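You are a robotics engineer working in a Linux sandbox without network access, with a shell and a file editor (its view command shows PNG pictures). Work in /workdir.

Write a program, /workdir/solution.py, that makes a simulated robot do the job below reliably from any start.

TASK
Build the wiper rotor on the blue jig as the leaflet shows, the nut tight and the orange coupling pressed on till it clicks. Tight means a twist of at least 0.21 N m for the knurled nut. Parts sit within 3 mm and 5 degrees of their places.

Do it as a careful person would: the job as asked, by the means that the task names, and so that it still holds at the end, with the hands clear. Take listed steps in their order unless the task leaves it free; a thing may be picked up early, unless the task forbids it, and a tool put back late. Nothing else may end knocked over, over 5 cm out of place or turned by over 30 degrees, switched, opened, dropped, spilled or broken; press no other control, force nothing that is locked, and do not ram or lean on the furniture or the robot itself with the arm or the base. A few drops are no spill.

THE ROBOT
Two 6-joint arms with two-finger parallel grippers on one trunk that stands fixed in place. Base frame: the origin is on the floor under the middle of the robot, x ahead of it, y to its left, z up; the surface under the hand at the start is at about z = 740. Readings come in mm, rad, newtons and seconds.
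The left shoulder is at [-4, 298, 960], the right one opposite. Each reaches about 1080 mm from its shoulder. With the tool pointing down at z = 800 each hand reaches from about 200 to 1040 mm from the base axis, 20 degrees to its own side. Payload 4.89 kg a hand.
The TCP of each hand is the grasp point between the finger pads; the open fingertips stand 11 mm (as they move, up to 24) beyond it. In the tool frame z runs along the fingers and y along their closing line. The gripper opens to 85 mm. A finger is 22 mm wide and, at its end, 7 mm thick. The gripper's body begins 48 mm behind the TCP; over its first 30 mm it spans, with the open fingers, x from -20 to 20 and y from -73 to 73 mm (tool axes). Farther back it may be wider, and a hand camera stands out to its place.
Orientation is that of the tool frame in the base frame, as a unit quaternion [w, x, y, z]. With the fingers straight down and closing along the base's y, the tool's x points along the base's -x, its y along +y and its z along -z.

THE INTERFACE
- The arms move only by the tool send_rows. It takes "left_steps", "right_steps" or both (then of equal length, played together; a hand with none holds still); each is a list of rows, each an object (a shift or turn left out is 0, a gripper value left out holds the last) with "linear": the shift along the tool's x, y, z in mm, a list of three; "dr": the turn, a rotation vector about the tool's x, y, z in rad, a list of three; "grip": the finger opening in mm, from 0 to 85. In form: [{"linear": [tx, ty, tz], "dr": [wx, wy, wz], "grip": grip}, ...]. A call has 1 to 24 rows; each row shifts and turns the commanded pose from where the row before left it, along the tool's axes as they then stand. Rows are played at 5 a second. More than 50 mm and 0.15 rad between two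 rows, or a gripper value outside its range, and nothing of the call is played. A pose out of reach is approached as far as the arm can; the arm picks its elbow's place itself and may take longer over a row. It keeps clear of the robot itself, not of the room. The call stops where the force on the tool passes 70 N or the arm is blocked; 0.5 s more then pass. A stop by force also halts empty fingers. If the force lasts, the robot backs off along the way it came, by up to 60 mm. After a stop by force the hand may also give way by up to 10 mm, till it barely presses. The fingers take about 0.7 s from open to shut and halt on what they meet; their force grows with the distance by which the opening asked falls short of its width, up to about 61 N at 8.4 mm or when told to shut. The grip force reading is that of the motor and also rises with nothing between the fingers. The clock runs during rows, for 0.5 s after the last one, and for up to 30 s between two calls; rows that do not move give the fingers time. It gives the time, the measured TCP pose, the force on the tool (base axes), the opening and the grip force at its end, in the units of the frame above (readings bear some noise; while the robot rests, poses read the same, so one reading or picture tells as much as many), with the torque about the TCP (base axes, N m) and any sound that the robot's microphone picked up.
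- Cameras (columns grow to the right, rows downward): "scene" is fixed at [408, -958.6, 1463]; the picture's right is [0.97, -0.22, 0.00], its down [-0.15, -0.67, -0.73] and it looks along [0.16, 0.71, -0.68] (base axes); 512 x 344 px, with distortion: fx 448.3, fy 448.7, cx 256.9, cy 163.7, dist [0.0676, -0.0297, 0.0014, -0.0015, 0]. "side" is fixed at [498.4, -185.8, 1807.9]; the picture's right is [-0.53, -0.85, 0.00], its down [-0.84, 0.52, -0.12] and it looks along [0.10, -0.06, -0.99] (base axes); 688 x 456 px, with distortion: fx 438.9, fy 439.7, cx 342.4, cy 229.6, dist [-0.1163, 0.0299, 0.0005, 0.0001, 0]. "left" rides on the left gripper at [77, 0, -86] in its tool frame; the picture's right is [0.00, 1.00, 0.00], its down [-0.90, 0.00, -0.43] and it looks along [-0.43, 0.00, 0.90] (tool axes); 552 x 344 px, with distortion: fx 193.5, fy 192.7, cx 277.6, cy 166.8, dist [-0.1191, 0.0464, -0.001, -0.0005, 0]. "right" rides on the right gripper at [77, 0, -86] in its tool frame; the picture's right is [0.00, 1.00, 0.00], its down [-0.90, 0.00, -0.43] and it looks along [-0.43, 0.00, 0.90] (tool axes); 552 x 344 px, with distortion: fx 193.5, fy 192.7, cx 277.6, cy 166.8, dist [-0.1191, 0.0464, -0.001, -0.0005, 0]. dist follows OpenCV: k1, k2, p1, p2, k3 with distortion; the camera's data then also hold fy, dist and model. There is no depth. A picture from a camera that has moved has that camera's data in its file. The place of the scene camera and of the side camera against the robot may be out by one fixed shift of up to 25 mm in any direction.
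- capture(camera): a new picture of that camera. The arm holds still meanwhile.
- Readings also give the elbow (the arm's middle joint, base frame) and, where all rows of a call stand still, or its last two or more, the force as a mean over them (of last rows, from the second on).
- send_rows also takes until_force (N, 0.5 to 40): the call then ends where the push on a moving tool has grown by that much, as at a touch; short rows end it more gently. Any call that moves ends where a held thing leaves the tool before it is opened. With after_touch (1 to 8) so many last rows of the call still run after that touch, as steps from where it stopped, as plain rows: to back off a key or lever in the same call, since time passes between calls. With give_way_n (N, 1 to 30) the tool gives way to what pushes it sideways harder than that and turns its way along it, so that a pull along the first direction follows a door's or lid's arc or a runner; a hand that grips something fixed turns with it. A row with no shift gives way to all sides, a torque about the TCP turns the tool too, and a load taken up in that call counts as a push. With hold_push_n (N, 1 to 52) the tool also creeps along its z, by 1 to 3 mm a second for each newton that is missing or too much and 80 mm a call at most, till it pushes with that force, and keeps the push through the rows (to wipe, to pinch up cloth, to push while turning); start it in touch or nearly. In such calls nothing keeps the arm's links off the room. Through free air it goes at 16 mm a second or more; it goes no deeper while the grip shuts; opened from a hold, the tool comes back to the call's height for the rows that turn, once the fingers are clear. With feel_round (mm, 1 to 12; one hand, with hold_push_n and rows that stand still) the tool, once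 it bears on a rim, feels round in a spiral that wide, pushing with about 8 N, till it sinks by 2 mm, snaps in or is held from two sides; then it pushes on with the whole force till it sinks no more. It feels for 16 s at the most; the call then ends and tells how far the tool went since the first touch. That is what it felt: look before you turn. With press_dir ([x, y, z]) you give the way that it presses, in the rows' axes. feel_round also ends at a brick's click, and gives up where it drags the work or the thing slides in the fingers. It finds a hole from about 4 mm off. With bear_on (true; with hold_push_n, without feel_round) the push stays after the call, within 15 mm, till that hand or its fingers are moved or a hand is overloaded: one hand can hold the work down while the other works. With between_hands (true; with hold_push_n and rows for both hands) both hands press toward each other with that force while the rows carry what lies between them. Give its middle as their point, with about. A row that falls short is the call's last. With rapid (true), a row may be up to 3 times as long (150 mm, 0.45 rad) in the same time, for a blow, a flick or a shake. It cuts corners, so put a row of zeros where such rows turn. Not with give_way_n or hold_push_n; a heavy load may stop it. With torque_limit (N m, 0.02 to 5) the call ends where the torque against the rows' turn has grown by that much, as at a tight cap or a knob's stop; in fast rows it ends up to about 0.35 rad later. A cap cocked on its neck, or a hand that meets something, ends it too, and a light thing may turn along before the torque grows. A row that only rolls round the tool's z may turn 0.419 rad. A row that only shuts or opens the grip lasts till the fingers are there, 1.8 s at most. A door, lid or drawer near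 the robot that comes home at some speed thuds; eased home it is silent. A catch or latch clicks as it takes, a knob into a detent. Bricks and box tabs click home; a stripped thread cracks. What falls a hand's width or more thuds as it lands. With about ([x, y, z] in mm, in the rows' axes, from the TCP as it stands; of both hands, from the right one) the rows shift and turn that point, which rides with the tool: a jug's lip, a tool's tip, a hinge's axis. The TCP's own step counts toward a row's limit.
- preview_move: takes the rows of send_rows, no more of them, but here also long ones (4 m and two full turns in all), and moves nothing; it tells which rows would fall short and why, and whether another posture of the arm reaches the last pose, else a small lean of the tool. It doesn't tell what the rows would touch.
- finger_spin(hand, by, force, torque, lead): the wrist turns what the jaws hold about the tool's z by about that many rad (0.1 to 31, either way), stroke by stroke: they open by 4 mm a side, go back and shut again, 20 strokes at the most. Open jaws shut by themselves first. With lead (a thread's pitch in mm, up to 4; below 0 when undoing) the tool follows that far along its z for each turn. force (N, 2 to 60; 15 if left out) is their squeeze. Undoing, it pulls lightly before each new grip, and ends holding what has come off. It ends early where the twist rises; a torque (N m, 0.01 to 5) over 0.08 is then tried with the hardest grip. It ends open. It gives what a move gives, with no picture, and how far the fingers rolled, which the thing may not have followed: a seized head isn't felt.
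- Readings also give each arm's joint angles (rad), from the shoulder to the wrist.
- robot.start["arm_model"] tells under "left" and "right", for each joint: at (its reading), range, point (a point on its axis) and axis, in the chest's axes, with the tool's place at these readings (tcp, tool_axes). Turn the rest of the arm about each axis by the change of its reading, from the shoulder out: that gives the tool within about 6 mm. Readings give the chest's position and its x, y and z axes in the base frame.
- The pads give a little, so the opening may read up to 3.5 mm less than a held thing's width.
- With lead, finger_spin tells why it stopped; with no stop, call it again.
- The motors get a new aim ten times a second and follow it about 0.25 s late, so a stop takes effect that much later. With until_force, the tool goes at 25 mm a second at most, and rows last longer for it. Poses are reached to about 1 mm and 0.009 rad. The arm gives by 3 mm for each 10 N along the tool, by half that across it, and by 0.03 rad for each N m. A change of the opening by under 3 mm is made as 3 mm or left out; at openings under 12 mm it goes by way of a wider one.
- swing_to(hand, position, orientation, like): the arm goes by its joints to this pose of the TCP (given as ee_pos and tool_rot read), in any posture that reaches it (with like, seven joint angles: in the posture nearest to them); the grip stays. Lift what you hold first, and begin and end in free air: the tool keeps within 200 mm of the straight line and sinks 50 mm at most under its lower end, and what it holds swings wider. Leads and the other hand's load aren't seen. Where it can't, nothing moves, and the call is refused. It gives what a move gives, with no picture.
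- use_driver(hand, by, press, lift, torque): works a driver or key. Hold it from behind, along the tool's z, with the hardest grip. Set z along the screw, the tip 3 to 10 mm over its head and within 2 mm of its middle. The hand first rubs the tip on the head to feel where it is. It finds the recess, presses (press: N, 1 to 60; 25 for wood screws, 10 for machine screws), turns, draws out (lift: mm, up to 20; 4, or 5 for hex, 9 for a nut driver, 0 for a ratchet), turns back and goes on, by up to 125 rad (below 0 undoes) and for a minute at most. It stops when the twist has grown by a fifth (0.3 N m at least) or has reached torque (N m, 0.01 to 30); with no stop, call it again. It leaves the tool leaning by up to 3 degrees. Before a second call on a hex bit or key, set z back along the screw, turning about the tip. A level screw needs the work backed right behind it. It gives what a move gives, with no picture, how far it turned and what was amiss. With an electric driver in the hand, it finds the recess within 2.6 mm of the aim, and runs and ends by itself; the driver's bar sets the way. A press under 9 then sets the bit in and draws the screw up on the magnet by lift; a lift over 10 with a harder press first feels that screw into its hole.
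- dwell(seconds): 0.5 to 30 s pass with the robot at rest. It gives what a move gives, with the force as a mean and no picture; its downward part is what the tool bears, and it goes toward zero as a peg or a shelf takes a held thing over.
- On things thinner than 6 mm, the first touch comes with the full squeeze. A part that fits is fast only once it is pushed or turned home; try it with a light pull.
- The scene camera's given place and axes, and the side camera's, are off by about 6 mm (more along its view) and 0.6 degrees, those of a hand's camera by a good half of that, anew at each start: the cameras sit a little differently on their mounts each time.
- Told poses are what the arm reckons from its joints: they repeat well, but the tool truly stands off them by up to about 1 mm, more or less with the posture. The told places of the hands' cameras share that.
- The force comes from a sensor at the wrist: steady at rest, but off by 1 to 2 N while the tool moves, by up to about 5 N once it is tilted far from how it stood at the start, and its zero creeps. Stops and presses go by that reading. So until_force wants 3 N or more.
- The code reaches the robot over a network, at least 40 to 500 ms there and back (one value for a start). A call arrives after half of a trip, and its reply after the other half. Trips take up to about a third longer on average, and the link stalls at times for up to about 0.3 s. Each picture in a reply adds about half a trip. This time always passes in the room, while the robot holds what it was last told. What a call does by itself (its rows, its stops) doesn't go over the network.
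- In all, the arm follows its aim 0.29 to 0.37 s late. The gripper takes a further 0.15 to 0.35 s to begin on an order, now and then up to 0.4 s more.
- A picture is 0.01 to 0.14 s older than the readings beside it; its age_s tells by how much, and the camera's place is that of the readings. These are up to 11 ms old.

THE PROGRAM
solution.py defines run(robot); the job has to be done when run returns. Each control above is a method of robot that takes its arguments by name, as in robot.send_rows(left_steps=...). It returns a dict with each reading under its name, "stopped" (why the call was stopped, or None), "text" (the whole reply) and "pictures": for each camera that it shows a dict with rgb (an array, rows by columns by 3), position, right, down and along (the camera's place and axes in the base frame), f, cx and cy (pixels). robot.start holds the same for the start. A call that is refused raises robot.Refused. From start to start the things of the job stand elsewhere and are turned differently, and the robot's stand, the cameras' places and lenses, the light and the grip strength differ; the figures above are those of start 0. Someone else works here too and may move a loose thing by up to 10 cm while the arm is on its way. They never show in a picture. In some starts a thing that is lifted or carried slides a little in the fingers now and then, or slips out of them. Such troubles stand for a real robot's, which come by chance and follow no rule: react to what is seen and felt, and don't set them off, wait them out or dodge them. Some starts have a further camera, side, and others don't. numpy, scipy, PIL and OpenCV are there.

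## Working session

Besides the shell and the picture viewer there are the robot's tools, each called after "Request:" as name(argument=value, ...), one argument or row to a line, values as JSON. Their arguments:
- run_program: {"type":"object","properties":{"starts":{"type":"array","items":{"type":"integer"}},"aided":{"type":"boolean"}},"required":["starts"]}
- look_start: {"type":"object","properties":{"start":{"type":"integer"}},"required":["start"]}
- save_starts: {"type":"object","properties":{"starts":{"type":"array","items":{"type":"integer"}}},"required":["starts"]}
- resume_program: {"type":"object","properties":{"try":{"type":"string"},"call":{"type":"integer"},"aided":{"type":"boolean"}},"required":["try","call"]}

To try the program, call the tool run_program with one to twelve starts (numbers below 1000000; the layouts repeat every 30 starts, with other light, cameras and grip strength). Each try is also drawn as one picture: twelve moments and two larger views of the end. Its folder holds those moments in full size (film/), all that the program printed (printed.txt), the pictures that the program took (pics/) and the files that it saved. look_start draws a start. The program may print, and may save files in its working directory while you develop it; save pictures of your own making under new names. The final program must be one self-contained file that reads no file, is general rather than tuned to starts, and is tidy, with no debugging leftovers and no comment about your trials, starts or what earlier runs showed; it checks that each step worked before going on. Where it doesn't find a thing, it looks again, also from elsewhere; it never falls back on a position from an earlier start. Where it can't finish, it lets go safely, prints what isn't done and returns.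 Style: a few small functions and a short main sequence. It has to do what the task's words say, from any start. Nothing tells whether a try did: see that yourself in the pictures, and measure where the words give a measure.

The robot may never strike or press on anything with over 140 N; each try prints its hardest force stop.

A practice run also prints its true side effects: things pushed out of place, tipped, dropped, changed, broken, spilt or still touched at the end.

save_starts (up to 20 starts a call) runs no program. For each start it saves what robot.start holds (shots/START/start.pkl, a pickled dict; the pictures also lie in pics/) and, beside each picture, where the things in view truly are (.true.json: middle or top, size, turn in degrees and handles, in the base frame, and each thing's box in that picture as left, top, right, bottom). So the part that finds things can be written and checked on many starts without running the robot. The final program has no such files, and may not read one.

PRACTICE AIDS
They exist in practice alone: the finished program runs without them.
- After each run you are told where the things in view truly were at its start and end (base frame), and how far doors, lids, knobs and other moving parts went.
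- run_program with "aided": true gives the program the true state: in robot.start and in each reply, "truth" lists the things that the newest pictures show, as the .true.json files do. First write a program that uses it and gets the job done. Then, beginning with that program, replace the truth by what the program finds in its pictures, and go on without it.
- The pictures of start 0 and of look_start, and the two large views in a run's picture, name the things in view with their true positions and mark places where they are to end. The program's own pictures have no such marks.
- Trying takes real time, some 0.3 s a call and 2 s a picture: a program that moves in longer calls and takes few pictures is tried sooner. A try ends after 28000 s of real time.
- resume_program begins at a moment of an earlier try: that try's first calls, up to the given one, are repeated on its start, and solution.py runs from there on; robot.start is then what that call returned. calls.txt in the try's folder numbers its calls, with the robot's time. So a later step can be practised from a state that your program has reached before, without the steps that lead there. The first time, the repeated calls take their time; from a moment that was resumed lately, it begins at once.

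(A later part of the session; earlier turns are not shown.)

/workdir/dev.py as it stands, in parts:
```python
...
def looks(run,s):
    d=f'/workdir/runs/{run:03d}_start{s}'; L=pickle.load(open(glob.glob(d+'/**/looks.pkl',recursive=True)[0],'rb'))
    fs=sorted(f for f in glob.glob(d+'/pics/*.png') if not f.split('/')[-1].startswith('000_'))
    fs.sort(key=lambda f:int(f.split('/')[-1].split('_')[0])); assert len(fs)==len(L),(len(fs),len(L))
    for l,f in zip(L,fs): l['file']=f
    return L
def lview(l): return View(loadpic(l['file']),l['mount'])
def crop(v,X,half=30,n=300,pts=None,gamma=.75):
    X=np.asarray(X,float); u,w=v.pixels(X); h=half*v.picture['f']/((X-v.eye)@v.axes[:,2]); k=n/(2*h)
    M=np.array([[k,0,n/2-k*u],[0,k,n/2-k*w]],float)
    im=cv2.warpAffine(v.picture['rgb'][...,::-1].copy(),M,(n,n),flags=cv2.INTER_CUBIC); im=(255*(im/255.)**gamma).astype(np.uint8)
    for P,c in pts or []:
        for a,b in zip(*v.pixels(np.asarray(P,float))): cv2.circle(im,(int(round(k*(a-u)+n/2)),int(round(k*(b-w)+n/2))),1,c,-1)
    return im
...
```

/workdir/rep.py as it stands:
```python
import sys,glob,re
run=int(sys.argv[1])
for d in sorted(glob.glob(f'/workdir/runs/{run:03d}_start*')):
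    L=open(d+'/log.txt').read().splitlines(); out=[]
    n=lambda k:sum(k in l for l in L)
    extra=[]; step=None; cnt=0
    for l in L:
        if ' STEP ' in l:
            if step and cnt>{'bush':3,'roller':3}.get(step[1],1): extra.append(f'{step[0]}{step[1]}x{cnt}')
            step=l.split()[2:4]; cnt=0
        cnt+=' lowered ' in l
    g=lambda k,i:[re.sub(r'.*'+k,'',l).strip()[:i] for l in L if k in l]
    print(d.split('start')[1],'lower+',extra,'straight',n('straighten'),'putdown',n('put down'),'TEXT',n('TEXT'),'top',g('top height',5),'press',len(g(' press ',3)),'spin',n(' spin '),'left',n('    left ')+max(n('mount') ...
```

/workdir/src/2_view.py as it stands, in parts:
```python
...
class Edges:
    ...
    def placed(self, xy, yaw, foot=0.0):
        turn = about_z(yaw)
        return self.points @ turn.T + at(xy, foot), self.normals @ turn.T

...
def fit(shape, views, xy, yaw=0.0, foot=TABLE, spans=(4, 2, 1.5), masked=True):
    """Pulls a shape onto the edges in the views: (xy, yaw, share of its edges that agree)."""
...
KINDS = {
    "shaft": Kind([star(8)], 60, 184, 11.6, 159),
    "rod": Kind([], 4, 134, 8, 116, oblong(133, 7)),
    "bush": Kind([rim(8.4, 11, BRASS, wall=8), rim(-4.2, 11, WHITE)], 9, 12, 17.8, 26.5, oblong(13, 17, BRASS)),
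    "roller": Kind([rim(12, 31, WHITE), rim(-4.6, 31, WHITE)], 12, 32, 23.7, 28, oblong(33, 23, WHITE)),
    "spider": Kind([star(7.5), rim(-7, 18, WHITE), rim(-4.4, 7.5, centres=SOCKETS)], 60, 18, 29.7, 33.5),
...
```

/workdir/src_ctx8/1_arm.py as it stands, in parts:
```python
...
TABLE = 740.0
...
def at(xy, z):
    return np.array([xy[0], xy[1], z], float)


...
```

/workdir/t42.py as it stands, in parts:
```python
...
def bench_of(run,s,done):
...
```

Request:
run_program(
  starts=[230,231,232,233,234,235,236,237,238,239],
)

```text
start 230: the program ran to its end; ended at 1493 s after 895 calls; force stops 0; side effects: none; picture: runs/036_start230/film.png
truly, at the start (base frame, mm): rotor shaft middle [670.0, 9.0, 832.0], turned -97.0 degrees; guide rod middle [815.0, -255.0, 811.0], turned -90.0 degrees; thrust bush middle [718.0, -159.0, 746.0], turned 92.0 degrees; wiper roller middle [563.0, -515.0, 756.0], turned 1.0 degrees; wiper roller middle [752.0, -711.0, 756.0], turned -84.0 degrees; wiper roller middle [717.0, -567.0, 756.0], turned -119.0 degrees; guide rod middle [815.0, -300.0, 811.0], turned -90.0 degrees; thrust bush middle [670.0, -417.0, 746.0], turned 149.0 degrees; wiper roller middle [439.0, -419.0, 756.0], turned 48.0 degrees; wiper roller middle [565.0, -211.0, 756.0], turned -64.0 degrees; wiper roller middle [700.0, -459.0, 756.0], turned -101.0 degrees; guide rod middle [815.0, -345.0, 811.0], turned -90.0 degrees; thrust bush middle [517.0, -375.0, 746.0], turned 115.0 degrees; wiper roller middle [646.0, -528.0, 756.0], turned -156.0 degrees; wiper roller middle [550.0, -303.0, 756.0], turned 107.0 degrees; wiper roller middle [622.0, -626.0, 756.0], turned -77.0 degrees
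truly, at the end (base frame, mm): rotor shaft middle [687.0, -300.0, 842.0], turned -91.0 degrees; guide rod middle [652.0, -258.0, 821.0], turned -112.0 degrees; thrust bush middle [652.0, -258.0, 772.0], turned 163.0 degrees; wiper roller middle [651.0, -341.0, 826.0], turned -80.0 degrees; wiper roller middle [650.0, -340.0, 858.0], turned -33.0 degrees; wiper roller middle [722.0, -300.0, 858.0], turned 128.0 degrees; guide rod middle [723.0, -300.0, 821.0], turned -46.0 degrees; thrust bush middle [722.0, -301.0, 772.0], turned 55.0 degrees; wiper roller middle [652.0, -258.0, 826.0], turned 172.0 degrees; wiper roller middle [652.0, -257.0, 794.0], turned 14.0 degrees; wiper roller middle [722.0, -300.0, 794.0], turned -108.0 degrees; guide rod middle [651.0, -341.0, 821.0], turned -58.0 degrees; thrust bush middle [651.0, -341.0, 772.0], turned 49.0 degrees; wiper roller middle [722.0, -301.0, 826.0], turned -160.0 degrees; wiper roller middle [651.0, -341.0, 794.0], turned 3.0 degrees; wiper roller middle [651.0, -257.0, 858.0], turned -164.0 degrees
It seems that the roller slipped out of the fingers; looking again.
It seems that the roller slipped out of the fingers; looking again.
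It seems that the hand did not get to its place; looking again.
The rotor is built, the nut is tight and the coupling has clicked.

start 231: the program ran to its end; ended at 1976 s after 1051 calls; force stops 0; side effects: none; picture: runs/036_start231/film.png
truly, at the start (base frame, mm): rotor shaft middle [596.0, -30.0, 832.0], turned 100.0 degrees; guide rod middle [815.0, -155.0, 811.0], turned -90.0 degrees; thrust bush middle [760.0, -533.0, 746.0], turned 22.0 degrees; wiper roller middle [522.0, -194.0, 756.0], turned 56.0 degrees; wiper roller middle [499.0, -470.0, 756.0], turned -174.0 degrees; wiper roller middle [647.0, -316.0, 756.0], turned 78.0 degrees; guide rod middle [815.0, -200.0, 811.0], turned -90.0 degrees; thrust bush middle [760.0, -582.0, 746.0], turned 117.0 degrees; wiper roller middle [641.0, -372.0, 756.0], turned 178.0 degrees; wiper roller middle [581.0, -208.0, 756.0], turned 40.0 degrees; wiper roller middle [653.0, -454.0, 756.0], turned 5.0 degrees; guide rod middle [815.0, -245.0, 811.0], turned -90.0 degrees; thrust bush middle [528.0, -137.0, 746.0], turned -110.0 degrees; wiper roller middle [461.0, -361.0, 756.0], turned -34.0 degrees; wiper roller middle [711.0, -442.0, 756.0], turned -171.0 degrees; wiper roller middle [778.0, -135.0, 756.0], turned 61.0 degrees
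truly, at the end (base frame, mm): rotor shaft middle [669.0, -189.0, 842.0], turned 29.0 degrees; guide rod middle [652.0, -158.0, 821.0], turned -122.0 degrees; thrust bush middle [652.0, -158.0, 772.0], turned 134.0 degrees; wiper roller middle [652.0, -158.0, 826.0], turned 141.0 degrees; wiper roller middle [649.0, -241.0, 858.0], turned -173.0 degrees; wiper roller middle [650.0, -241.0, 794.0], turned -16.0 degrees; guide rod middle [723.0, -201.0, 821.0], turned -129.0 degrees; thrust bush middle [650.0, -240.0, 772.0], turned 26.0 degrees; wiper roller middle [723.0, -201.0, 826.0], turned -151.0 degrees; wiper roller middle [652.0, -157.0, 794.0], turned 129.0 degrees; wiper roller middle [723.0, -201.0, 858.0], turned 26.0 degrees; guide rod middle [650.0, -241.0, 821.0], turned -74.0 degrees; thrust bush middle [723.0, -200.0, 772.0], turned -113.0 degrees; wiper roller middle [652.0, -157.0, 858.0], turned -51.0 degrees; wiper roller middle [651.0, -241.0, 826.0], turned 105.0 degrees; wiper roller middle [723.0, -200.0, 794.0], turned 92.0 degrees
It seems that the roller slipped out of the fingers; looking again.
It seems that the roller slipped out of the fingers; looking again.
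It seems that the roller slipped out of the fingers; looking again.
The rotor is built, the nut is tight and the coupling has clicked.

start 232: the program ran to its end; ended at 1339 s after 748 calls; force stops 0; side effects: none; picture: runs/036_start232/film.png
truly, at the start (base frame, mm): rotor shaft middle [534.0, -106.0, 832.0], turned -138.0 degrees; guide rod middle [765.0, -155.0, 811.0], turned -90.0 degrees; thrust bush middle [670.0, -44.0, 746.0], turned 76.0 degrees; wiper roller middle [688.0, -382.0, 756.0], turned 87.0 degrees; wiper roller middle [500.0, -443.0, 756.0], turned 66.0 degrees; wiper roller middle [774.0, -374.0, 756.0], turned -38.0 degrees; guide rod middle [765.0, -200.0, 811.0], turned -90.0 degrees; thrust bush middle [789.0, -469.0, 746.0], turned -71.0 degrees; wiper roller middle [683.0, -305.0, 756.0], turned 44.0 degrees; wiper roller middle [476.0, -577.0, 756.0], turned 96.0 degrees; wiper roller middle [661.0, -463.0, 756.0], turned 137.0 degrees; guide rod middle [765.0, -245.0, 811.0], turned -90.0 degrees; thrust bush middle [761.0, -558.0, 746.0], turned 173.0 degrees; wiper roller middle [606.0, -322.0, 756.0], turned 49.0 degrees; wiper roller middle [520.0, -262.0, 756.0], turned 65.0 degrees; wiper roller middle [520.0, -376.0, 756.0], turned -176.0 degrees
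truly, at the end (base frame, mm): rotor shaft middle [619.0, -210.0, 842.0], turned 151.0 degrees; guide rod middle [600.0, -159.0, 821.0], turned -119.0 degrees; thrust bush middle [673.0, -199.0, 772.0], turned 64.0 degrees; wiper roller middle [673.0, -199.0, 826.0], turned 119.0 degrees; wiper roller middle [600.0, -159.0, 858.0], turned 68.0 degrees; wiper roller middle [603.0, -242.0, 826.0], turned -126.0 degrees; guide rod middle [673.0, -199.0, 821.0], turned -131.0 degrees; thrust bush middle [600.0, -159.0, 772.0], turned 50.0 degrees; wiper roller middle [674.0, -199.0, 794.0], turned 76.0 degrees; wiper roller middle [603.0, -242.0, 858.0], turned 159.0 degrees; wiper roller middle [674.0, -198.0, 858.0], turned 162.0 degrees; guide rod middle [602.0, -242.0, 821.0], turned -65.0 degrees; thrust bush middle [602.0, -242.0, 772.0], turned 97.0 degrees; wiper roller middle [603.0, -242.0, 794.0], turned -15.0 degrees; wiper roller middle [600.0, -159.0, 794.0], turned 177.0 degrees; wiper roller middle [600.0, -158.0, 826.0], turned -66.0 degrees
It seems that the bush slipped out of the fingers; looking again.
The rotor is built, the nut is tight and the coupling has clicked.

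start 233: the program ran to its end; ended at 1311 s after 785 calls; force stops 0; side effects: none; picture: runs/036_start233/film.png
truly, at the start (base frame, mm): rotor shaft middle [672.0, -43.0, 832.0], turned -107.0 degrees; guide rod middle [815.0, -155.0, 811.0], turned -90.0 degrees; thrust bush middle [604.0, -412.0, 746.0], turned -139.0 degrees; wiper roller middle [546.0, -196.0, 756.0], turned -161.0 degrees; wiper roller middle [623.0, -334.0, 756.0], turned 167.0 degrees; wiper roller middle [663.0, -399.0, 756.0], turned 100.0 degrees; guide rod middle [815.0, -200.0, 811.0], turned -90.0 degrees; thrust bush middle [713.0, -306.0, 746.0], turned -92.0 degrees; wiper roller middle [719.0, -439.0, 756.0], turned -152.0 degrees; wiper roller middle [576.0, -249.0, 756.0], turned -47.0 degrees; wiper roller middle [449.0, -518.0, 756.0], turned 34.0 degrees; guide rod middle [815.0, -245.0, 811.0], turned -90.0 degrees; thrust bush middle [454.0, -241.0, 746.0], turned -73.0 degrees; wiper roller middle [797.0, -580.0, 756.0], turned -131.0 degrees; wiper roller middle [768.0, -378.0, 756.0], turned 173.0 degrees; wiper roller middle [637.0, -537.0, 756.0], turned 149.0 degrees
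truly, at the end (base frame, mm): rotor shaft middle [687.0, -200.0, 842.0], turned -90.0 degrees; guide rod middle [651.0, -158.0, 821.0], turned -124.0 degrees; thrust bush middle [651.0, -241.0, 772.0], turned 132.0 degrees; wiper roller middle [651.0, -158.0, 794.0], turned -57.0 degrees; wiper roller middle [651.0, -241.0, 794.0], turned 78.0 degrees; wiper roller middle [651.0, -158.0, 826.0], turned -159.0 degrees; guide rod middle [723.0, -201.0, 821.0], turned -124.0 degrees; thrust bush middle [723.0, -200.0, 772.0], turned -143.0 degrees; wiper roller middle [651.0, -240.0, 826.0], turned 128.0 degrees; wiper roller middle [724.0, -200.0, 794.0], turned -29.0 degrees; wiper roller middle [652.0, -158.0, 858.0], turned 41.0 degrees; guide rod middle [650.0, -241.0, 821.0], turned -70.0 degrees; thrust bush middle [651.0, -158.0, 772.0], turned 30.0 degrees; wiper roller middle [650.0, -241.0, 858.0], turned -85.0 degrees; wiper roller middle [723.0, -200.0, 826.0], turned -158.0 degrees; wiper roller middle [723.0, -200.0, 858.0], turned 178.0 degrees
It seems that the disc slipped out of the fingers; looking again.
It seems that the bush is no longer where it was; looking again.
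The rotor is built, the nut is tight and the coupling has clicked.

start 234: the program ran to its end; ended at 1371 s after 777 calls; force stops 0; side effects: none; picture: runs/036_start234/film.png
truly, at the start (base frame, mm): rotor shaft middle [658.0, -41.0, 832.0], turned 179.0 degrees; guide rod middle [865.0, -155.0, 811.0], turned -90.0 degrees; thrust bush middle [664.0, -439.0, 746.0], turned -109.0 degrees; wiper roller middle [631.0, -499.0, 756.0], turned -176.0 degrees; wiper roller middle [683.0, -292.0, 756.0], turned -172.0 degrees; wiper roller middle [532.0, -312.0, 756.0], turned 135.0 degrees; guide rod middle [865.0, -200.0, 811.0], turned -90.0 degrees; thrust bush middle [846.0, -361.0, 746.0], turned 103.0 degrees; wiper roller middle [763.0, -101.0, 756.0], turned 169.0 degrees; wiper roller middle [628.0, -293.0, 756.0], turned -159.0 degrees; wiper roller middle [612.0, -367.0, 756.0], turned -144.0 degrees; guide rod middle [865.0, -245.0, 811.0], turned -90.0 degrees; thrust bush middle [742.0, -341.0, 746.0], turned -90.0 degrees; wiper roller middle [752.0, -588.0, 756.0], turned -148.0 degrees; wiper roller middle [819.0, -290.0, 756.0], turned 89.0 degrees; wiper roller middle [683.0, -581.0, 756.0], turned 95.0 degrees
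truly, at the end (base frame, mm): rotor shaft middle [719.0, -210.0, 842.0], turned 151.0 degrees; guide rod middle [700.0, -159.0, 821.0], turned -122.0 degrees; thrust bush middle [702.0, -242.0, 772.0], turned 155.0 degrees; wiper roller middle [773.0, -198.0, 858.0], turned -145.0 degrees; wiper roller middle [701.0, -159.0, 794.0], turned -120.0 degrees; wiper roller middle [702.0, -241.0, 826.0], turned 38.0 degrees; guide rod middle [773.0, -199.0, 821.0], turned -130.0 degrees; thrust bush middle [701.0, -159.0, 772.0], turned -163.0 degrees; wiper roller middle [774.0, -199.0, 794.0], turned -74.0 degrees; wiper roller middle [702.0, -242.0, 794.0], turned 94.0 degrees; wiper roller middle [700.0, -159.0, 826.0], turned -36.0 degrees; guide rod middle [702.0, -242.0, 821.0], turned -63.0 degrees; thrust bush middle [773.0, -199.0, 772.0], turned -171.0 degrees; wiper roller middle [702.0, -241.0, 858.0], turned -103.0 degrees; wiper roller middle [773.0, -198.0, 826.0], turned 112.0 degrees; wiper roller middle [700.0, -158.0, 858.0], turned 104.0 degrees
It seems that the bush slipped out of the fingers; looking again.
The rotor is built, the nut is tight and the coupling has clicked.

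start 235: the program ran to its end; ended at 1410 s after 729 calls; force stops 0; side effects: none; picture: runs/036_start235/film.png
truly, at the start (base frame, mm): rotor shaft middle [596.0, 52.0, 832.0], turned -97.0 degrees; guide rod middle [865.0, -255.0, 811.0], turned -90.0 degrees; thrust bush middle [651.0, -487.0, 746.0], turned -34.0 degrees; wiper roller middle [701.0, -441.0, 756.0], turned 129.0 degrees; wiper roller middle [781.0, -443.0, 756.0], turned -98.0 degrees; wiper roller middle [640.0, -419.0, 756.0], turned -145.0 degrees; guide rod middle [865.0, -300.0, 811.0], turned -90.0 degrees; thrust bush middle [664.0, -562.0, 746.0], turned 125.0 degrees; wiper roller middle [812.0, -388.0, 756.0], turned 46.0 degrees; wiper roller middle [905.0, -608.0, 756.0], turned -37.0 degrees; wiper roller middle [699.0, -653.0, 756.0], turned -148.0 degrees; guide rod middle [865.0, -345.0, 811.0], turned -90.0 degrees; thrust bush middle [788.0, -500.0, 746.0], turned 150.0 degrees; wiper roller middle [634.0, -280.0, 756.0], turned 35.0 degrees; wiper roller middle [844.0, -619.0, 756.0], turned 36.0 degrees; wiper roller middle [589.0, -347.0, 756.0], turned -120.0 degrees
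truly, at the end (base frame, mm): rotor shaft middle [737.0, -300.0, 842.0], turned -90.0 degrees; guide rod middle [701.0, -258.0, 821.0], turned -112.0 degrees; thrust bush middle [701.0, -258.0, 772.0], turned 75.0 degrees; wiper roller middle [702.0, -342.0, 826.0], turned 45.0 degrees; wiper roller middle [773.0, -299.0, 826.0], turned -101.0 degrees; wiper roller middle [701.0, -341.0, 794.0], turned 126.0 degrees; guide rod middle [773.0, -300.0, 821.0], turned -48.0 degrees; thrust bush middle [702.0, -341.0, 772.0], turned 47.0 degrees; wiper roller middle [773.0, -299.0, 794.0], turned 24.0 degrees; wiper roller middle [701.0, -342.0, 858.0], turned 10.0 degrees; wiper roller middle [701.0, -258.0, 858.0], turned -141.0 degrees; guide rod middle [701.0, -341.0, 821.0], turned -57.0 degrees; thrust bush middle [773.0, -299.0, 772.0], turned 144.0 degrees; wiper roller middle [702.0, -258.0, 794.0], turned 140.0 degrees; wiper roller middle [774.0, -299.0, 858.0], turned 60.0 degrees; wiper roller middle [701.0, -259.0, 826.0], turned -23.0 degrees
It seems that the roller is no longer where it was; looking again.
The rotor is built, the nut is tight and the coupling has clicked.

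start 236: the program ran to its end; ended at 1657 s after 873 calls; force stops 0; side effects: none; picture: runs/036_start236/film.png
truly, at the start (base frame, mm): rotor shaft middle [671.0, -46.0, 832.0], turned -74.0 degrees; guide rod middle [965.0, -155.0, 811.0], turned -90.0 degrees; thrust bush middle [718.0, -177.0, 746.0], turned -74.0 degrees; wiper roller middle [921.0, -293.0, 756.0], turned 108.0 degrees; wiper roller middle [666.0, -386.0, 756.0], turned -126.0 degrees; wiper roller middle [677.0, -508.0, 756.0], turned 94.0 degrees; guide rod middle [965.0, -200.0, 811.0], turned -90.0 degrees; thrust bush middle [919.0, -201.0, 746.0], turned -48.0 degrees; wiper roller middle [864.0, -619.0, 756.0], turned 110.0 degrees; wiper roller middle [795.0, -347.0, 756.0], turned 157.0 degrees; wiper roller middle [849.0, -320.0, 756.0], turned -139.0 degrees; guide rod middle [965.0, -245.0, 811.0], turned -90.0 degrees; thrust bush middle [664.0, -182.0, 746.0], turned 50.0 degrees; wiper roller middle [639.0, -307.0, 756.0], turned 153.0 degrees; wiper roller middle [972.0, -436.0, 756.0], turned 157.0 degrees; wiper roller middle [867.0, -376.0, 756.0], turned -118.0 degrees
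truly, at the end (base frame, mm): rotor shaft middle [837.0, -200.0, 842.0], turned -89.0 degrees; guide rod middle [801.0, -159.0, 821.0], turned -100.0 degrees; thrust bush middle [873.0, -200.0, 772.0], turned -38.0 degrees; wiper roller middle [872.0, -200.0, 826.0], turned 110.0 degrees; wiper roller middle [801.0, -242.0, 826.0], turned 144.0 degrees; wiper roller middle [800.0, -159.0, 858.0], turned 96.0 degrees; guide rod middle [873.0, -199.0, 821.0], turned -33.0 degrees; thrust bush middle [801.0, -159.0, 772.0], turned 68.0 degrees; wiper roller middle [802.0, -243.0, 858.0], turned 157.0 degrees; wiper roller middle [801.0, -159.0, 794.0], turned -99.0 degrees; wiper roller middle [873.0, -200.0, 794.0], turned -77.0 degrees; guide rod middle [801.0, -242.0, 821.0], turned -78.0 degrees; thrust bush middle [801.0, -242.0, 772.0], turned -44.0 degrees; wiper roller middle [801.0, -159.0, 826.0], turned -107.0 degrees; wiper roller middle [873.0, -200.0, 858.0], turned 173.0 degrees; wiper roller middle [801.0, -242.0, 794.0], turned 163.0 degrees
It seems that the roller is no longer where it was; looking again.
It seems that the coupling slipped out of the fingers; looking again.
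The rotor is built, the nut is tight and the coupling has clicked.

start 237: the program ran to its end; ended at 1961 s after 1082 calls; force stops 0; side effects: none; picture: runs/036_start237/film.png
truly, at the start (base frame, mm): rotor shaft middle [651.0, -119.0, 832.0], turned -16.0 degrees; guide rod middle [865.0, -255.0, 811.0], turned -90.0 degrees; thrust bush middle [655.0, -384.0, 746.0], turned 30.0 degrees; wiper roller middle [605.0, -490.0, 756.0], turned 92.0 degrees; wiper roller middle [621.0, -560.0, 756.0], turned 3.0 degrees; wiper roller middle [787.0, -402.0, 756.0], turned -12.0 degrees; guide rod middle [865.0, -300.0, 811.0], turned -90.0 degrees; thrust bush middle [672.0, -636.0, 746.0], turned 122.0 degrees; wiper roller middle [548.0, -234.0, 756.0], turned 101.0 degrees; wiper roller middle [604.0, -244.0, 756.0], turned 108.0 degrees; wiper roller middle [514.0, -652.0, 756.0], turned -25.0 degrees; guide rod middle [865.0, -345.0, 811.0], turned -90.0 degrees; thrust bush middle [865.0, -560.0, 746.0], turned 18.0 degrees; wiper roller middle [818.0, -268.0, 756.0], turned 86.0 degrees; wiper roller middle [658.0, -454.0, 756.0], turned 16.0 degrees; wiper roller middle [683.0, -540.0, 756.0], turned -26.0 degrees
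truly, at the end (base frame, mm): rotor shaft middle [737.0, -300.0, 842.0], turned -90.0 degrees; guide rod middle [701.0, -259.0, 821.0], turned -111.0 degrees; thrust bush middle [773.0, -300.0, 772.0], turned -38.0 degrees; wiper roller middle [701.0, -259.0, 826.0], turned -129.0 degrees; wiper roller middle [773.0, -299.0, 858.0], turned 35.0 degrees; wiper roller middle [773.0, -300.0, 794.0], turned 27.0 degrees; guide rod middle [773.0, -299.0, 821.0], turned -44.0 degrees; thrust bush middle [702.0, -342.0, 772.0], turned 57.0 degrees; wiper roller middle [773.0, -299.0, 826.0], turned 74.0 degrees; wiper roller middle [701.0, -259.0, 794.0], turned -153.0 degrees; wiper roller middle [701.0, -342.0, 858.0], turned 43.0 degrees; guide rod middle [701.0, -342.0, 821.0], turned -56.0 degrees; thrust bush middle [701.0, -259.0, 772.0], turned -123.0 degrees; wiper roller middle [700.0, -259.0, 858.0], turned 133.0 degrees; wiper roller middle [702.0, -341.0, 794.0], turned -47.0 degrees; wiper roller middle [702.0, -341.0, 826.0], turned -102.0 degrees
It seems that the roller slipped out of the fingers; looking again.
It seems that the rod slipped out of the fingers; looking again.
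It seems that the bush slipped out of the fingers; looking again.
It seems that the spider did not go into its place; looking again.
The rotor is built, the nut is tight and the coupling has clicked.

start 238: the program ran to its end; ended at 1267 s after 733 calls; force stops 0; side effects: none; picture: runs/036_start238/film.png
truly, at the start (base frame, mm): rotor shaft middle [615.0, -62.0, 832.0], turned 5.0 degrees; guide rod middle [765.0, -155.0, 811.0], turned -90.0 degrees; thrust bush middle [663.0, -368.0, 746.0], turned -167.0 degrees; wiper roller middle [473.0, -494.0, 756.0], turned -69.0 degrees; wiper roller middle [744.0, -346.0, 756.0], turned 107.0 degrees; wiper roller middle [707.0, -249.0, 756.0], turned -42.0 degrees; guide rod middle [765.0, -200.0, 811.0], turned -90.0 degrees; thrust bush middle [501.0, -605.0, 746.0], turned 154.0 degrees; wiper roller middle [721.0, -417.0, 756.0], turned 80.0 degrees; wiper roller middle [657.0, -424.0, 756.0], turned 139.0 degrees; wiper roller middle [483.0, -433.0, 756.0], turned 59.0 degrees; guide rod middle [765.0, -245.0, 811.0], turned -90.0 degrees; thrust bush middle [625.0, -604.0, 746.0], turned -11.0 degrees; wiper roller middle [589.0, -322.0, 756.0], turned -84.0 degrees; wiper roller middle [663.0, -520.0, 756.0], turned 92.0 degrees; wiper roller middle [584.0, -453.0, 756.0], turned -110.0 degrees
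truly, at the end (base frame, mm): rotor shaft middle [619.0, -189.0, 842.0], turned 31.0 degrees; guide rod middle [600.0, -159.0, 821.0], turned -121.0 degrees; thrust bush middle [673.0, -199.0, 772.0], turned -150.0 degrees; wiper roller middle [600.0, -159.0, 858.0], turned -61.0 degrees; wiper roller middle [601.0, -242.0, 794.0], turned 11.0 degrees; wiper roller middle [600.0, -158.0, 794.0], turned 55.0 degrees; guide rod middle [673.0, -199.0, 821.0], turned -126.0 degrees; thrust bush middle [602.0, -242.0, 772.0], turned 109.0 degrees; wiper roller middle [673.0, -199.0, 826.0], turned 120.0 degrees; wiper roller middle [600.0, -158.0, 826.0], turned -108.0 degrees; wiper roller middle [673.0, -200.0, 858.0], turned 90.0 degrees; guide rod middle [602.0, -242.0, 821.0], turned -67.0 degrees; thrust bush middle [600.0, -159.0, 772.0], turned 99.0 degrees; wiper roller middle [672.0, -199.0, 794.0], turned -48.0 degrees; wiper roller middle [601.0, -242.0, 858.0], turned 138.0 degrees; wiper roller middle [602.0, -241.0, 826.0], turned 167.0 degrees
It seems that the roller is no longer where it was; looking again.
The rotor is built, the nut is tight and the coupling has clicked.

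start 239: the program ran to its end; ended at 2072 s after 1024 calls; force stops 0; side effects: none; picture: runs/036_start239/film.png
truly, at the start (base frame, mm): rotor shaft middle [538.0, -175.0, 832.0], turned -135.0 degrees; guide rod middle [865.0, -205.0, 811.0], turned -90.0 degrees; thrust bush middle [840.0, -489.0, 746.0], turned -171.0 degrees; wiper roller middle [854.0, -427.0, 756.0], turned 4.0 degrees; wiper roller middle [585.0, -612.0, 756.0], turned -3.0 degrees; wiper roller middle [773.0, -513.0, 756.0], turned 153.0 degrees; guide rod middle [865.0, -250.0, 811.0], turned -90.0 degrees; thrust bush middle [812.0, -89.0, 746.0], turned 15.0 degrees; wiper roller middle [689.0, -391.0, 756.0], turned -120.0 degrees; wiper roller middle [646.0, -327.0, 756.0], turned -11.0 degrees; wiper roller middle [687.0, -480.0, 756.0], turned -119.0 degrees; guide rod middle [865.0, -295.0, 811.0], turned -90.0 degrees; thrust bush middle [607.0, -534.0, 746.0], turned 137.0 degrees; wiper roller middle [463.0, -345.0, 756.0], turned -98.0 degrees; wiper roller middle [873.0, -534.0, 756.0], turned 6.0 degrees; wiper roller middle [697.0, -575.0, 756.0], turned 41.0 degrees
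truly, at the end (base frame, mm): rotor shaft middle [737.0, -250.0, 842.0], turned -91.0 degrees; guide rod middle [702.0, -208.0, 821.0], turned -124.0 degrees; thrust bush middle [702.0, -208.0, 772.0], turned 118.0 degrees; wiper roller middle [773.0, -250.0, 826.0], turned 38.0 degrees; wiper roller middle [700.0, -291.0, 858.0], turned 56.0 degrees; wiper roller middle [700.0, -290.0, 826.0], turned 65.0 degrees; guide rod middle [773.0, -250.0, 821.0], turned -134.0 degrees; thrust bush middle [773.0, -250.0, 772.0], turned 24.0 degrees; wiper roller middle [702.0, -208.0, 794.0], turned -2.0 degrees; wiper roller middle [772.0, -250.0, 794.0], turned -47.0 degrees; wiper roller middle [700.0, -290.0, 794.0], turned 154.0 degrees; guide rod middle [701.0, -291.0, 821.0], turned -57.0 degrees; thrust bush middle [700.0, -290.0, 772.0], turned 80.0 degrees; wiper roller middle [702.0, -208.0, 826.0], turned 10.0 degrees; wiper roller middle [773.0, -250.0, 858.0], turned 20.0 degrees; wiper roller middle [702.0, -208.0, 858.0], turned 48.0 degrees
It seems that the fingers did not close on the disc; looking again.
It seems that the rod slipped out of the fingers; looking again.
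It seems that the bush slipped out of the fingers; looking again.
It seems that the spider did not go into its place; looking again.
The rotor is built, the nut is tight and the coupling has clicked.
```

```bash
cd /workdir && python3 rep.py 36; grep -B14 -A4 'did not get' runs/036_start230/log.txt | cut -c1-260; for s in 237 239; do echo == $s; grep -B2 -A70 'STEP 16' runs/036_start$s/log.txt | grep -v found | cut -c1-150 | awk '/STEP 17/{exit}1'; done
```

```text
230 lower+ ['14rollerx4'] straight 0 putdown 1 TEXT 0 top ['0.6', '6.4', '-0.9'] press 2 spin 3 left 0
231 lower+ ['9rollerx5', '15rollerx4'] straight 0 putdown 4 TEXT 0 top ['0.5', '8.2', '-0.7'] press 2 spin 3 left 0
232 lower+ [] straight 0 putdown 0 TEXT 0 top ['0.5', '9.0', '-1.3'] press 3 spin 3 left 0
233 lower+ ['0shaftx2'] straight 0 putdown 2 TEXT 0 top ['0.6', '7.0', '-0.7'] press 2 spin 3 left 0
234 lower+ ['0shaftx3'] straight 0 putdown 2 TEXT 0 top ['0.3', '8.5', '-1.0'] press 3 spin 3 left 0
235 lower+ ['16spiderx2'] straight 0 putdown 0 TEXT 0 top ['0.9', '8.4', '-0.5'] press 3 spin 3 left 0
236 lower+ ['0shaftx6'] straight 0 putdown 5 TEXT 0 top ['0.4', '8.6', '-0.9'] press 3 spin 3 left 2
237 lower+ ['0shaftx3', '16spiderx13'] straight 0 putdown 4 TEXT 0 top ['0.3', '8.2', '-1.3'] press 3 spin 3 left 0
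238 lower+ ['0shaftx2'] straight 0 putdown 1 TEXT 0 top ['0.6', '7.9', '-0.9'] press 2 spin 3 left 0
239 lower+ ['0shaftx2', '16spiderx13'] straight 2 putdown 2 TEXT 0 top ['0.5', '4.9', '-1.2'] press 2 spin 3 left 0
#544 gripped [815.9, -474.2, 768.4] [0.11, -0.26, 0.4] 23.6 28.7 [0.1, 0.5, 0.9]
#544 present roller 0.0 15.0
#552 lowered [723.07, -301.34, 871.0] aim [722.73, -301.45] 871.0
#553 lowered [723.17, -301.24, 855.9] aim [722.74, -300.85] 856.0
#554 lowered [723.17, -300.34, 842.3] aim [722.74, -300.85] 840.0
#566 in place roller 0.73
#566 tips [-1.1, 0.5] [-0.86, -0.33] [0.59, -0.45]
#566 STEP 14 roller 1 827.5
#570 hover roller [621.25, -626.8] [0.51, 0.53] 0.95 yaw -30.0 tilt 0
#573 gripped [621.6, -626.7, 768.0] [0.35, 0.1, 0.0] 23.2 28.2 [-0.2, 0.5, 0.4]
#573 present roller -22.5 11.23
#574     right [621.1, -626.4, 838.0] F [0.2, 0.5, -0.3] w 18.4 [] stopped in row 4 (right hand): the held thing left the tool
#574 LOST the roller slipped out of the fingers
#575     right [621.1, -626.4, 866.7] F [-0.1, 0.1, -0.2] w 18.4 [] stopped in row 1 (right hand): the held thing left the tool
#575 LOST the hand did not get to its place
#586 in place roller 0.17
#595 in place roller 0.24
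#610 stem [480.77, -192.33] 0.33
#610 stem [674.75, -300.0] 0.54
== 237
#832 in place roller 0.54
#832 tips [0.51, -0.0] [-0.42, 0.08] [-0.68, 0.2]
#832 STEP 16 spider None 1397.5
#836 hover spider [652.1, 27.61] [-0.31, 0.27] 0.73 yaw 30.0 tilt 0
#839 gripped [651.9, 27.2, 773.8] [-0.2, -0.41, 0.3] 29.5 39.8 [-0.4, 0.2, -0.2]
#839 present spider -6.79 6.55
#847     right [725.0, -299.5, 921.6] F [-1.1, -0.3, -2.8] w 29.2 [] stopped in row 17 (right hand): TOUCH
#848     right [725.2, -299.4, 920.8] F [-2.1, -0.2, -3.1] w 29.2 [] stopped in row 3 (right hand): TOUCH
#848 lowered [725.2, -299.4, 887.3] aim [725.11, -299.93] 874.0
#851     right [726.2, -300.0, 921.7] F [-3.8, 0.4, -2.7] w 28.8 [] stopped in row 4 (right hand): TOUCH
#852     right [726.2, -300.3, 921.1] F [-3.5, 0.4, -3.1] w 28.8 [] stopped in row 3 (right hand): TOUCH
#852 lowered [726.13, -300.3, 887.6] aim [727.09, -300.17] 874.0
#855     right [724.8, -299.8, 920.9] F [0.4, -0.8, -2.3] w 28.8 [] stopped in row 4 (right hand): TOUCH
#856     right [724.8, -299.8, 921.1] F [-0.1, -0.6, -1.4] w 28.8 [] stopped in row 3 (right hand): TOUCH
#856 lowered [725.07, -299.82, 887.6] aim [723.12, -299.7] 874.0
#859     right [725.2, -298.5, 920.8] F [-0.6, -1.4, -2.7] w 28.8 [] stopped in row 4 (right hand): TOUCH
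#860     right [725.1, -298.5, 920.8] F [-0.6, -1.1, -2.2] w 28.8 [] stopped in row 2 (right hand): TOUCH
#860 lowered [725.37, -298.52, 887.3] aim [725.34, -297.95] 874.0
#863     right [725.4, -300.5, 921.2] F [-0.3, 2.7, -2.3] w 28.8 [] stopped in row 4 (right hand): TOUCH
#864     right [725.4, -300.2, 921.0] F [-1.4, 2.2, -2.1] w 28.8 [] stopped in row 3 (right hand): TOUCH
#864 lowered [725.61, -300.08, 887.5] aim [724.87, -301.92] 874.0
#867     right [727.0, -301.4, 921.1] F [-4.1, 0.9, -2.5] w 28.8 [] stopped in row 4 (right hand): TOUCH
#868     right [727.1, -301.5, 921.1] F [-3.8, 0.0, -3.1] w 28.8 [] stopped in row 3 (right hand): TOUCH
#868 lowered [727.03, -301.5, 887.6] aim [728.58, -300.35] 874.0
#871     right [723.9, -299.7, 921.2] F [3.2, -1.0, -2.6] w 28.8 [] stopped in row 5 (right hand): TOUCH
#872     right [723.8, -299.7, 921.0] F [2.4, -0.9, -2.7] w 28.8 [] stopped in row 3 (right hand): TOUCH
#872 lowered [724.0, -299.71, 887.5] aim [721.63, -299.52] 874.0
#875     right [726.2, -298.0, 921.0] F [-2.0, -2.7, -2.5] w 28.8 [] stopped in row 4 (right hand): TOUCH
#876     right [726.2, -298.3, 921.1] F [-1.1, -2.1, -2.8] w 28.8 [] stopped in row 3 (right hand): TOUCH
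#876 lowered [726.12, -298.43, 887.6] aim [727.86, -297.77] 874.0
#879     right [724.1, -300.9, 920.5] F [1.3, 2.2, -2.6] w 28.8 [] stopped in row 4 (right hand): TOUCH
#880     right [724.0, -300.9, 920.5] F [1.5, 2.7, -2.2] w 28.8 [] stopped in row 3 (right hand): TOUCH
#880 lowered [724.28, -300.65, 887.0] aim [722.36, -302.1] 874.0
#883     right [723.6, -299.0, 920.5] F [2.0, -1.1, -2.9] w 28.8 [] stopped in row 4 (right hand): TOUCH
#884     right [723.4, -298.9, 920.3] F [2.1, -1.9, -2.0] w 28.8 [] stopped in row 3 (right hand): TOUCH
#884 lowered [723.79, -299.12, 886.8] aim [722.94, -297.18] 874.0
#887     right [725.6, -300.8, 921.0] F [-1.9, 1.1, -2.8] w 28.8 [] stopped in row 4 (right hand): TOUCH
#888     right [726.4, -301.2, 920.7] F [-2.6, 1.4, -3.2] w 28.8 [] stopped in row 3 (right hand): TOUCH
#888 lowered [726.61, -301.01, 887.2] aim [727.27, -302.68] 874.0
#889 LOST the spider did not go into its place
#889 put down spider upright [575.11, -399.93] -15.0 53.51
#894     right [575.2, -400.1, 772.3] F [-0.3, -0.2, -3.0] w 28.8 [] stopped in row 13 (right hand): TOUCH
#894 lowered [575.34, -400.05, 738.8] aim [575.11, -399.93] 736.0
#907 in place spider 0.25
#916 in place spider 0.25
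#931 stem [575.43, -400.27] 0.15
#931 stem [726.08, -298.37] 0.57
#931 stem [719.82, -382.62] 0.24
#938 examined [716.84, -418.6] 985.0 coupling/L [ 716.1 -419.2] yaw 155.6 sc 0.37 coupling [ 716.6 -418.6] yaw 0.0 sc 0.73 coupling [ 716.6 -418.6] ya
#947 tips [0.45, 0.7] [-0.69, -0.55] [0.87, -0.51]
#951 hover spider [575.96, -400.56] [0.53, -0.3] 0.83 yaw -15.0 tilt 0
#954 gripped [576.7, -400.4, 774.1] [0.74, 0.16, 0.6] 28.8 30.3 [-1.1, 0.2, 1.6]
#954 present spider -15.03 6.11
#962 lowered [725.97, -299.91, 876.8] aim [725.11, -299.93] 874.0
#974 in place spider 0.71
== 239
#753 in place roller 0.65
#753 tips [-0.25, 0.13] [-1.52, -0.19] [-1.45, -0.52]
#753 STEP 16 spider None 1405.1
#757 hover spider [725.2, -127.03] [0.22, -0.51] 0.73 yaw -45.0 tilt 0
#760 gripped [724.8, -126.8, 773.5] [-0.4, 0.23, 0.0] 30.1 36.6 [-0.7, -0.3, 0.4]
#760 present spider -2.7 7.79
#768     width changed 30.1 29.5
#768     right [725.5, -250.1, 919.2] F [0.0, 0.7, -1.8] w 29.5 [] stopped in row 18 (right hand): TOUCH
#769     right [725.6, -250.2, 919.2] F [-0.8, 0.2, -2.0] w 29.5 [] stopped in row 3 (right hand): TOUCH
#769 lowered [725.46, -250.33, 885.7] aim [725.01, -249.83] 874.0
#772     right [726.3, -249.6, 919.4] F [-1.3, -0.3, -1.5] w 29.5 [] stopped in row 4 (right hand): TOUCH
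#773     right [726.3, -249.7, 919.5] F [-0.9, 0.6, -1.5] w 29.5 [] stopped in row 3 (right hand): TOUCH
#773 lowered [726.03, -249.63, 886.0] aim [727.01, -249.92] 874.0
#776     right [724.8, -249.5, 920.0] F [1.9, -1.0, -1.1] w 29.5 [] stopped in row 4 (right hand): TOUCH
#777     right [724.2, -249.5, 920.2] F [2.4, -0.7, -0.9] w 29.5 [] stopped in row 3 (right hand): TOUCH
#777 lowered [724.27, -249.5, 886.7] aim [723.01, -249.74] 874.0
#780     right [724.5, -248.2, 921.6] F [-0.2, -0.4, -1.3] w 29.5 [] stopped in row 4 (right hand): TOUCH
#781     right [724.9, -248.2, 921.6] F [-0.6, -0.6, -1.2] w 29.5 [] stopped in row 3 (right hand): TOUCH
#781 lowered [724.76, -248.33, 888.1] aim [725.11, -247.83] 874.0
#784     right [724.8, -250.1, 921.8] F [-0.5, 3.0, -0.9] w 29.5 [] stopped in row 4 (right hand): TOUCH
#785     right [725.0, -250.4, 921.7] F [-0.6, 2.5, -0.9] w 29.5 [] stopped in row 3 (right hand): TOUCH
#785 lowered [725.0, -250.27, 888.2] aim [724.92, -251.83] 874.0
#788     right [727.8, -250.5, 921.6] F [-2.4, 1.0, -3.0] w 29.2 [] stopped in row 4 (right hand): TOUCH
#789     right [727.9, -250.3, 921.5] F [-4.1, 0.5, -2.2] w 29.2 [] stopped in row 3 (right hand): TOUCH
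#789 lowered [727.76, -250.5, 888.0] aim [728.51, -249.99] 874.0
#792     right [722.8, -250.0, 922.1] F [1.5, -0.8, -0.6] w 28.8 [] stopped in row 4 (right hand): TOUCH
#793     right [722.9, -249.9, 922.1] F [1.8, -0.3, -1.6] w 28.8 [] stopped in row 3 (right hand): TOUCH
#793 lowered [723.1, -249.84, 888.6] aim [721.52, -249.67] 874.0
#796     right [727.1, -248.5, 921.4] F [-1.4, -2.0, -1.4] w 28.8 [] stopped in row 4 (right hand): TOUCH
#797     right [727.2, -248.4, 921.5] F [-1.5, -1.5, -1.5] w 28.8 [] stopped in row 3 (right hand): TOUCH
#797 lowered [727.26, -248.54, 888.0] aim [727.6, -247.47] 874.0
#800     right [722.9, -250.5, 921.8] F [2.5, 1.1, -2.2] w 28.8 [] stopped in row 4 (right hand): TOUCH
#801     right [722.6, -250.5, 921.8] F [1.5, 1.0, -2.1] w 28.8 [] stopped in row 3 (right hand): TOUCH
#801 lowered [722.87, -250.31, 888.3] aim [722.42, -252.19] 874.0
#804     right [723.3, -249.1, 921.5] F [2.2, -0.8, -1.4] w 28.8 [] stopped in row 4 (right hand): TOUCH
#805     right [722.9, -249.1, 921.4] F [2.0, -0.7, -1.6] w 28.8 [] stopped in row 3 (right hand): TOUCH
#805 lowered [723.16, -249.31, 887.9] aim [722.66, -247.24] 874.0
#808     right [726.6, -250.7, 921.3] F [-1.3, 1.8, -1.1] w 28.8 [] stopped in row 4 (right hand): TOUCH
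#809     right [726.7, -250.8, 921.3] F [-1.6, 1.6, -1.9] w 28.8 [] stopped in row 3 (right hand): TOUCH
#809 lowered [726.77, -250.73, 887.8] aim [727.37, -252.42] 874.0
#810 LOST the spider did not go into its place
#810 put down spider upright [555.01, -309.83] 0.0 70.03
#815     right [554.2, -310.3, 772.8] F [-0.7, 0.0, -1.3] w 28.8 [] stopped in row 13 (right hand): TOUCH
#815 lowered [554.27, -310.43, 739.3] aim [555.01, -309.83] 736.0
#828 in place spider 0.25
#837 in place spider 0.31
#852 stem [553.54, -311.65] 0.16
#852 stem [724.88, -248.26] 0.46
#865 examined [800.51, -587.33] 850.0 coupling/L [ 799.2 -588. ] yaw 344.8 sc 0.34 coupling [ 799.5 -588.3] yaw 0.0 sc 0.74 coupling [ 799.4 -588.3] y
#874 tips [-0.83, 1.71] [-1.75, 0.73] [-1.14, 0.33]
#874 straighten 0 [-0.66, 1.37]
#882 straighten 1 [-1.4, 0.58]
#894 hover spider [552.87, -310.81] [-0.67, 0.84] 0.63 yaw 0.0 tilt 0
#897 gripped [552.9, -310.8, 773.6] [0.03, 0.01, 0.1] 28.8 29.2 [-0.3, -0.1, 0.8]
#897 present spider -14.63 6.06
#905 lowered [725.16, -249.38, 876.1] aim [725.01, -249.83] 874.0
#917 in place spider 0.64
```

```bash
cd /workdir && cat > t64.py <<'E'
from t42 import *
rows=[]
for run,s in ((36,237),(36,239),(36,235)):
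    L=looks(run,s); b=bench_of(run,s,16); row=[]
    H=[l for l in L if l['tag'] and l['tag'][0]=='hover' and l['tag'][1]=='spider']
    O=[l for l in L if l['tag'] and l['tag'][0]=='over' and l['tag'][1]=='spider' and l['tag'][3]>900]
    for h,o in list(zip(H,O))[:2]:
        v=lview(h); xy,yaw,sh=fit(KINDS['spider'].shape,[v],h['tag'][2],h['tag'][3]); 
        print(s,'survey yaw',h['tag'][3],'hover yaw',yaw,sh,'hand',h['yaw'],'jig',b.jig.yaw,'over hand',o['yaw'])
        P=np.vstack([e.placed(xy,yaw,TABLE)[0] for e in KINDS['spider'].shape])
        row.append(crop(v,at(xy,748),half=70,n=340,pts=[(P,(0,0,255))]))
        v=lview(o); P=np.vstack([e.placed(b.jig.xy,b.jig.yaw,o['tag'][3])[0] for e in KINDS['spider'].shape])
        row.append(crop(v,at(b.jig.xy,o['tag'][3]+8),half=70,n=340,pts=[(P,(0,0,255))]))
        print('   in hand',fit(KINDS['spider'].shape,[v],b.jig.xy,b.jig.yaw,o['tag'][3]),b.jig.xy)
    rows.append(np.hstack(row+[np.zeros_like(row[0])]*(4-len(row))))
cv2.imwrite('v/a.png',np.vstack(rows))
E
python3 t64.py
```

```text
237 survey yaw 36.94658823461582 hover yaw 36.878965583908666 0.7277777777777777 hand 30.0 jig 0.1 over hand -6.788946316946948
   in hand (array([ 725.65, -300.13]), np.float64(3.857221323133946), np.float64(0.7738095238095237)) [ 725.1 -299.9]
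237 survey yaw 0.2545921734731157 hover yaw 0.11789940931622009 0.8333333333333334 hand -15.0 jig 0.1 over hand -15.027880142354519
   in hand (array([ 724.05, -299.67]), np.float64(0.09107031663046344), np.float64(0.7589285714285714)) [ 725.1 -299.9]
239 survey yaw 77.37416950975542 hover yaw 77.72556627434976 0.7314285714285714 hand -45.0 jig 0.0 over hand -2.695356719195104
   in hand (array([ 724.49, -250.16]), np.float64(2.5662062862944803), np.float64(0.9077380952380952)) [ 725.  -249.8]
239 survey yaw 14.882252266342968 hover yaw 14.659213633431852 0.6318681318681318 hand 0.0 jig 0.0 over hand -14.629004078277205
   in hand (array([ 724.69, -250.16]), np.float64(0.2287341403898977), np.float64(0.8161764705882353)) [ 725.  -249.8]
235 survey yaw 80.96956268401698 hover yaw 81.25304141692993 0.8357142857142857 hand 15.0 jig -0.0 over hand 53.74298389707906
   in hand (array([ 724.8 , -300.73]), np.float64(0.11080763003393135), np.float64(0.38690476190476186)) [ 725.  -299.8]
```

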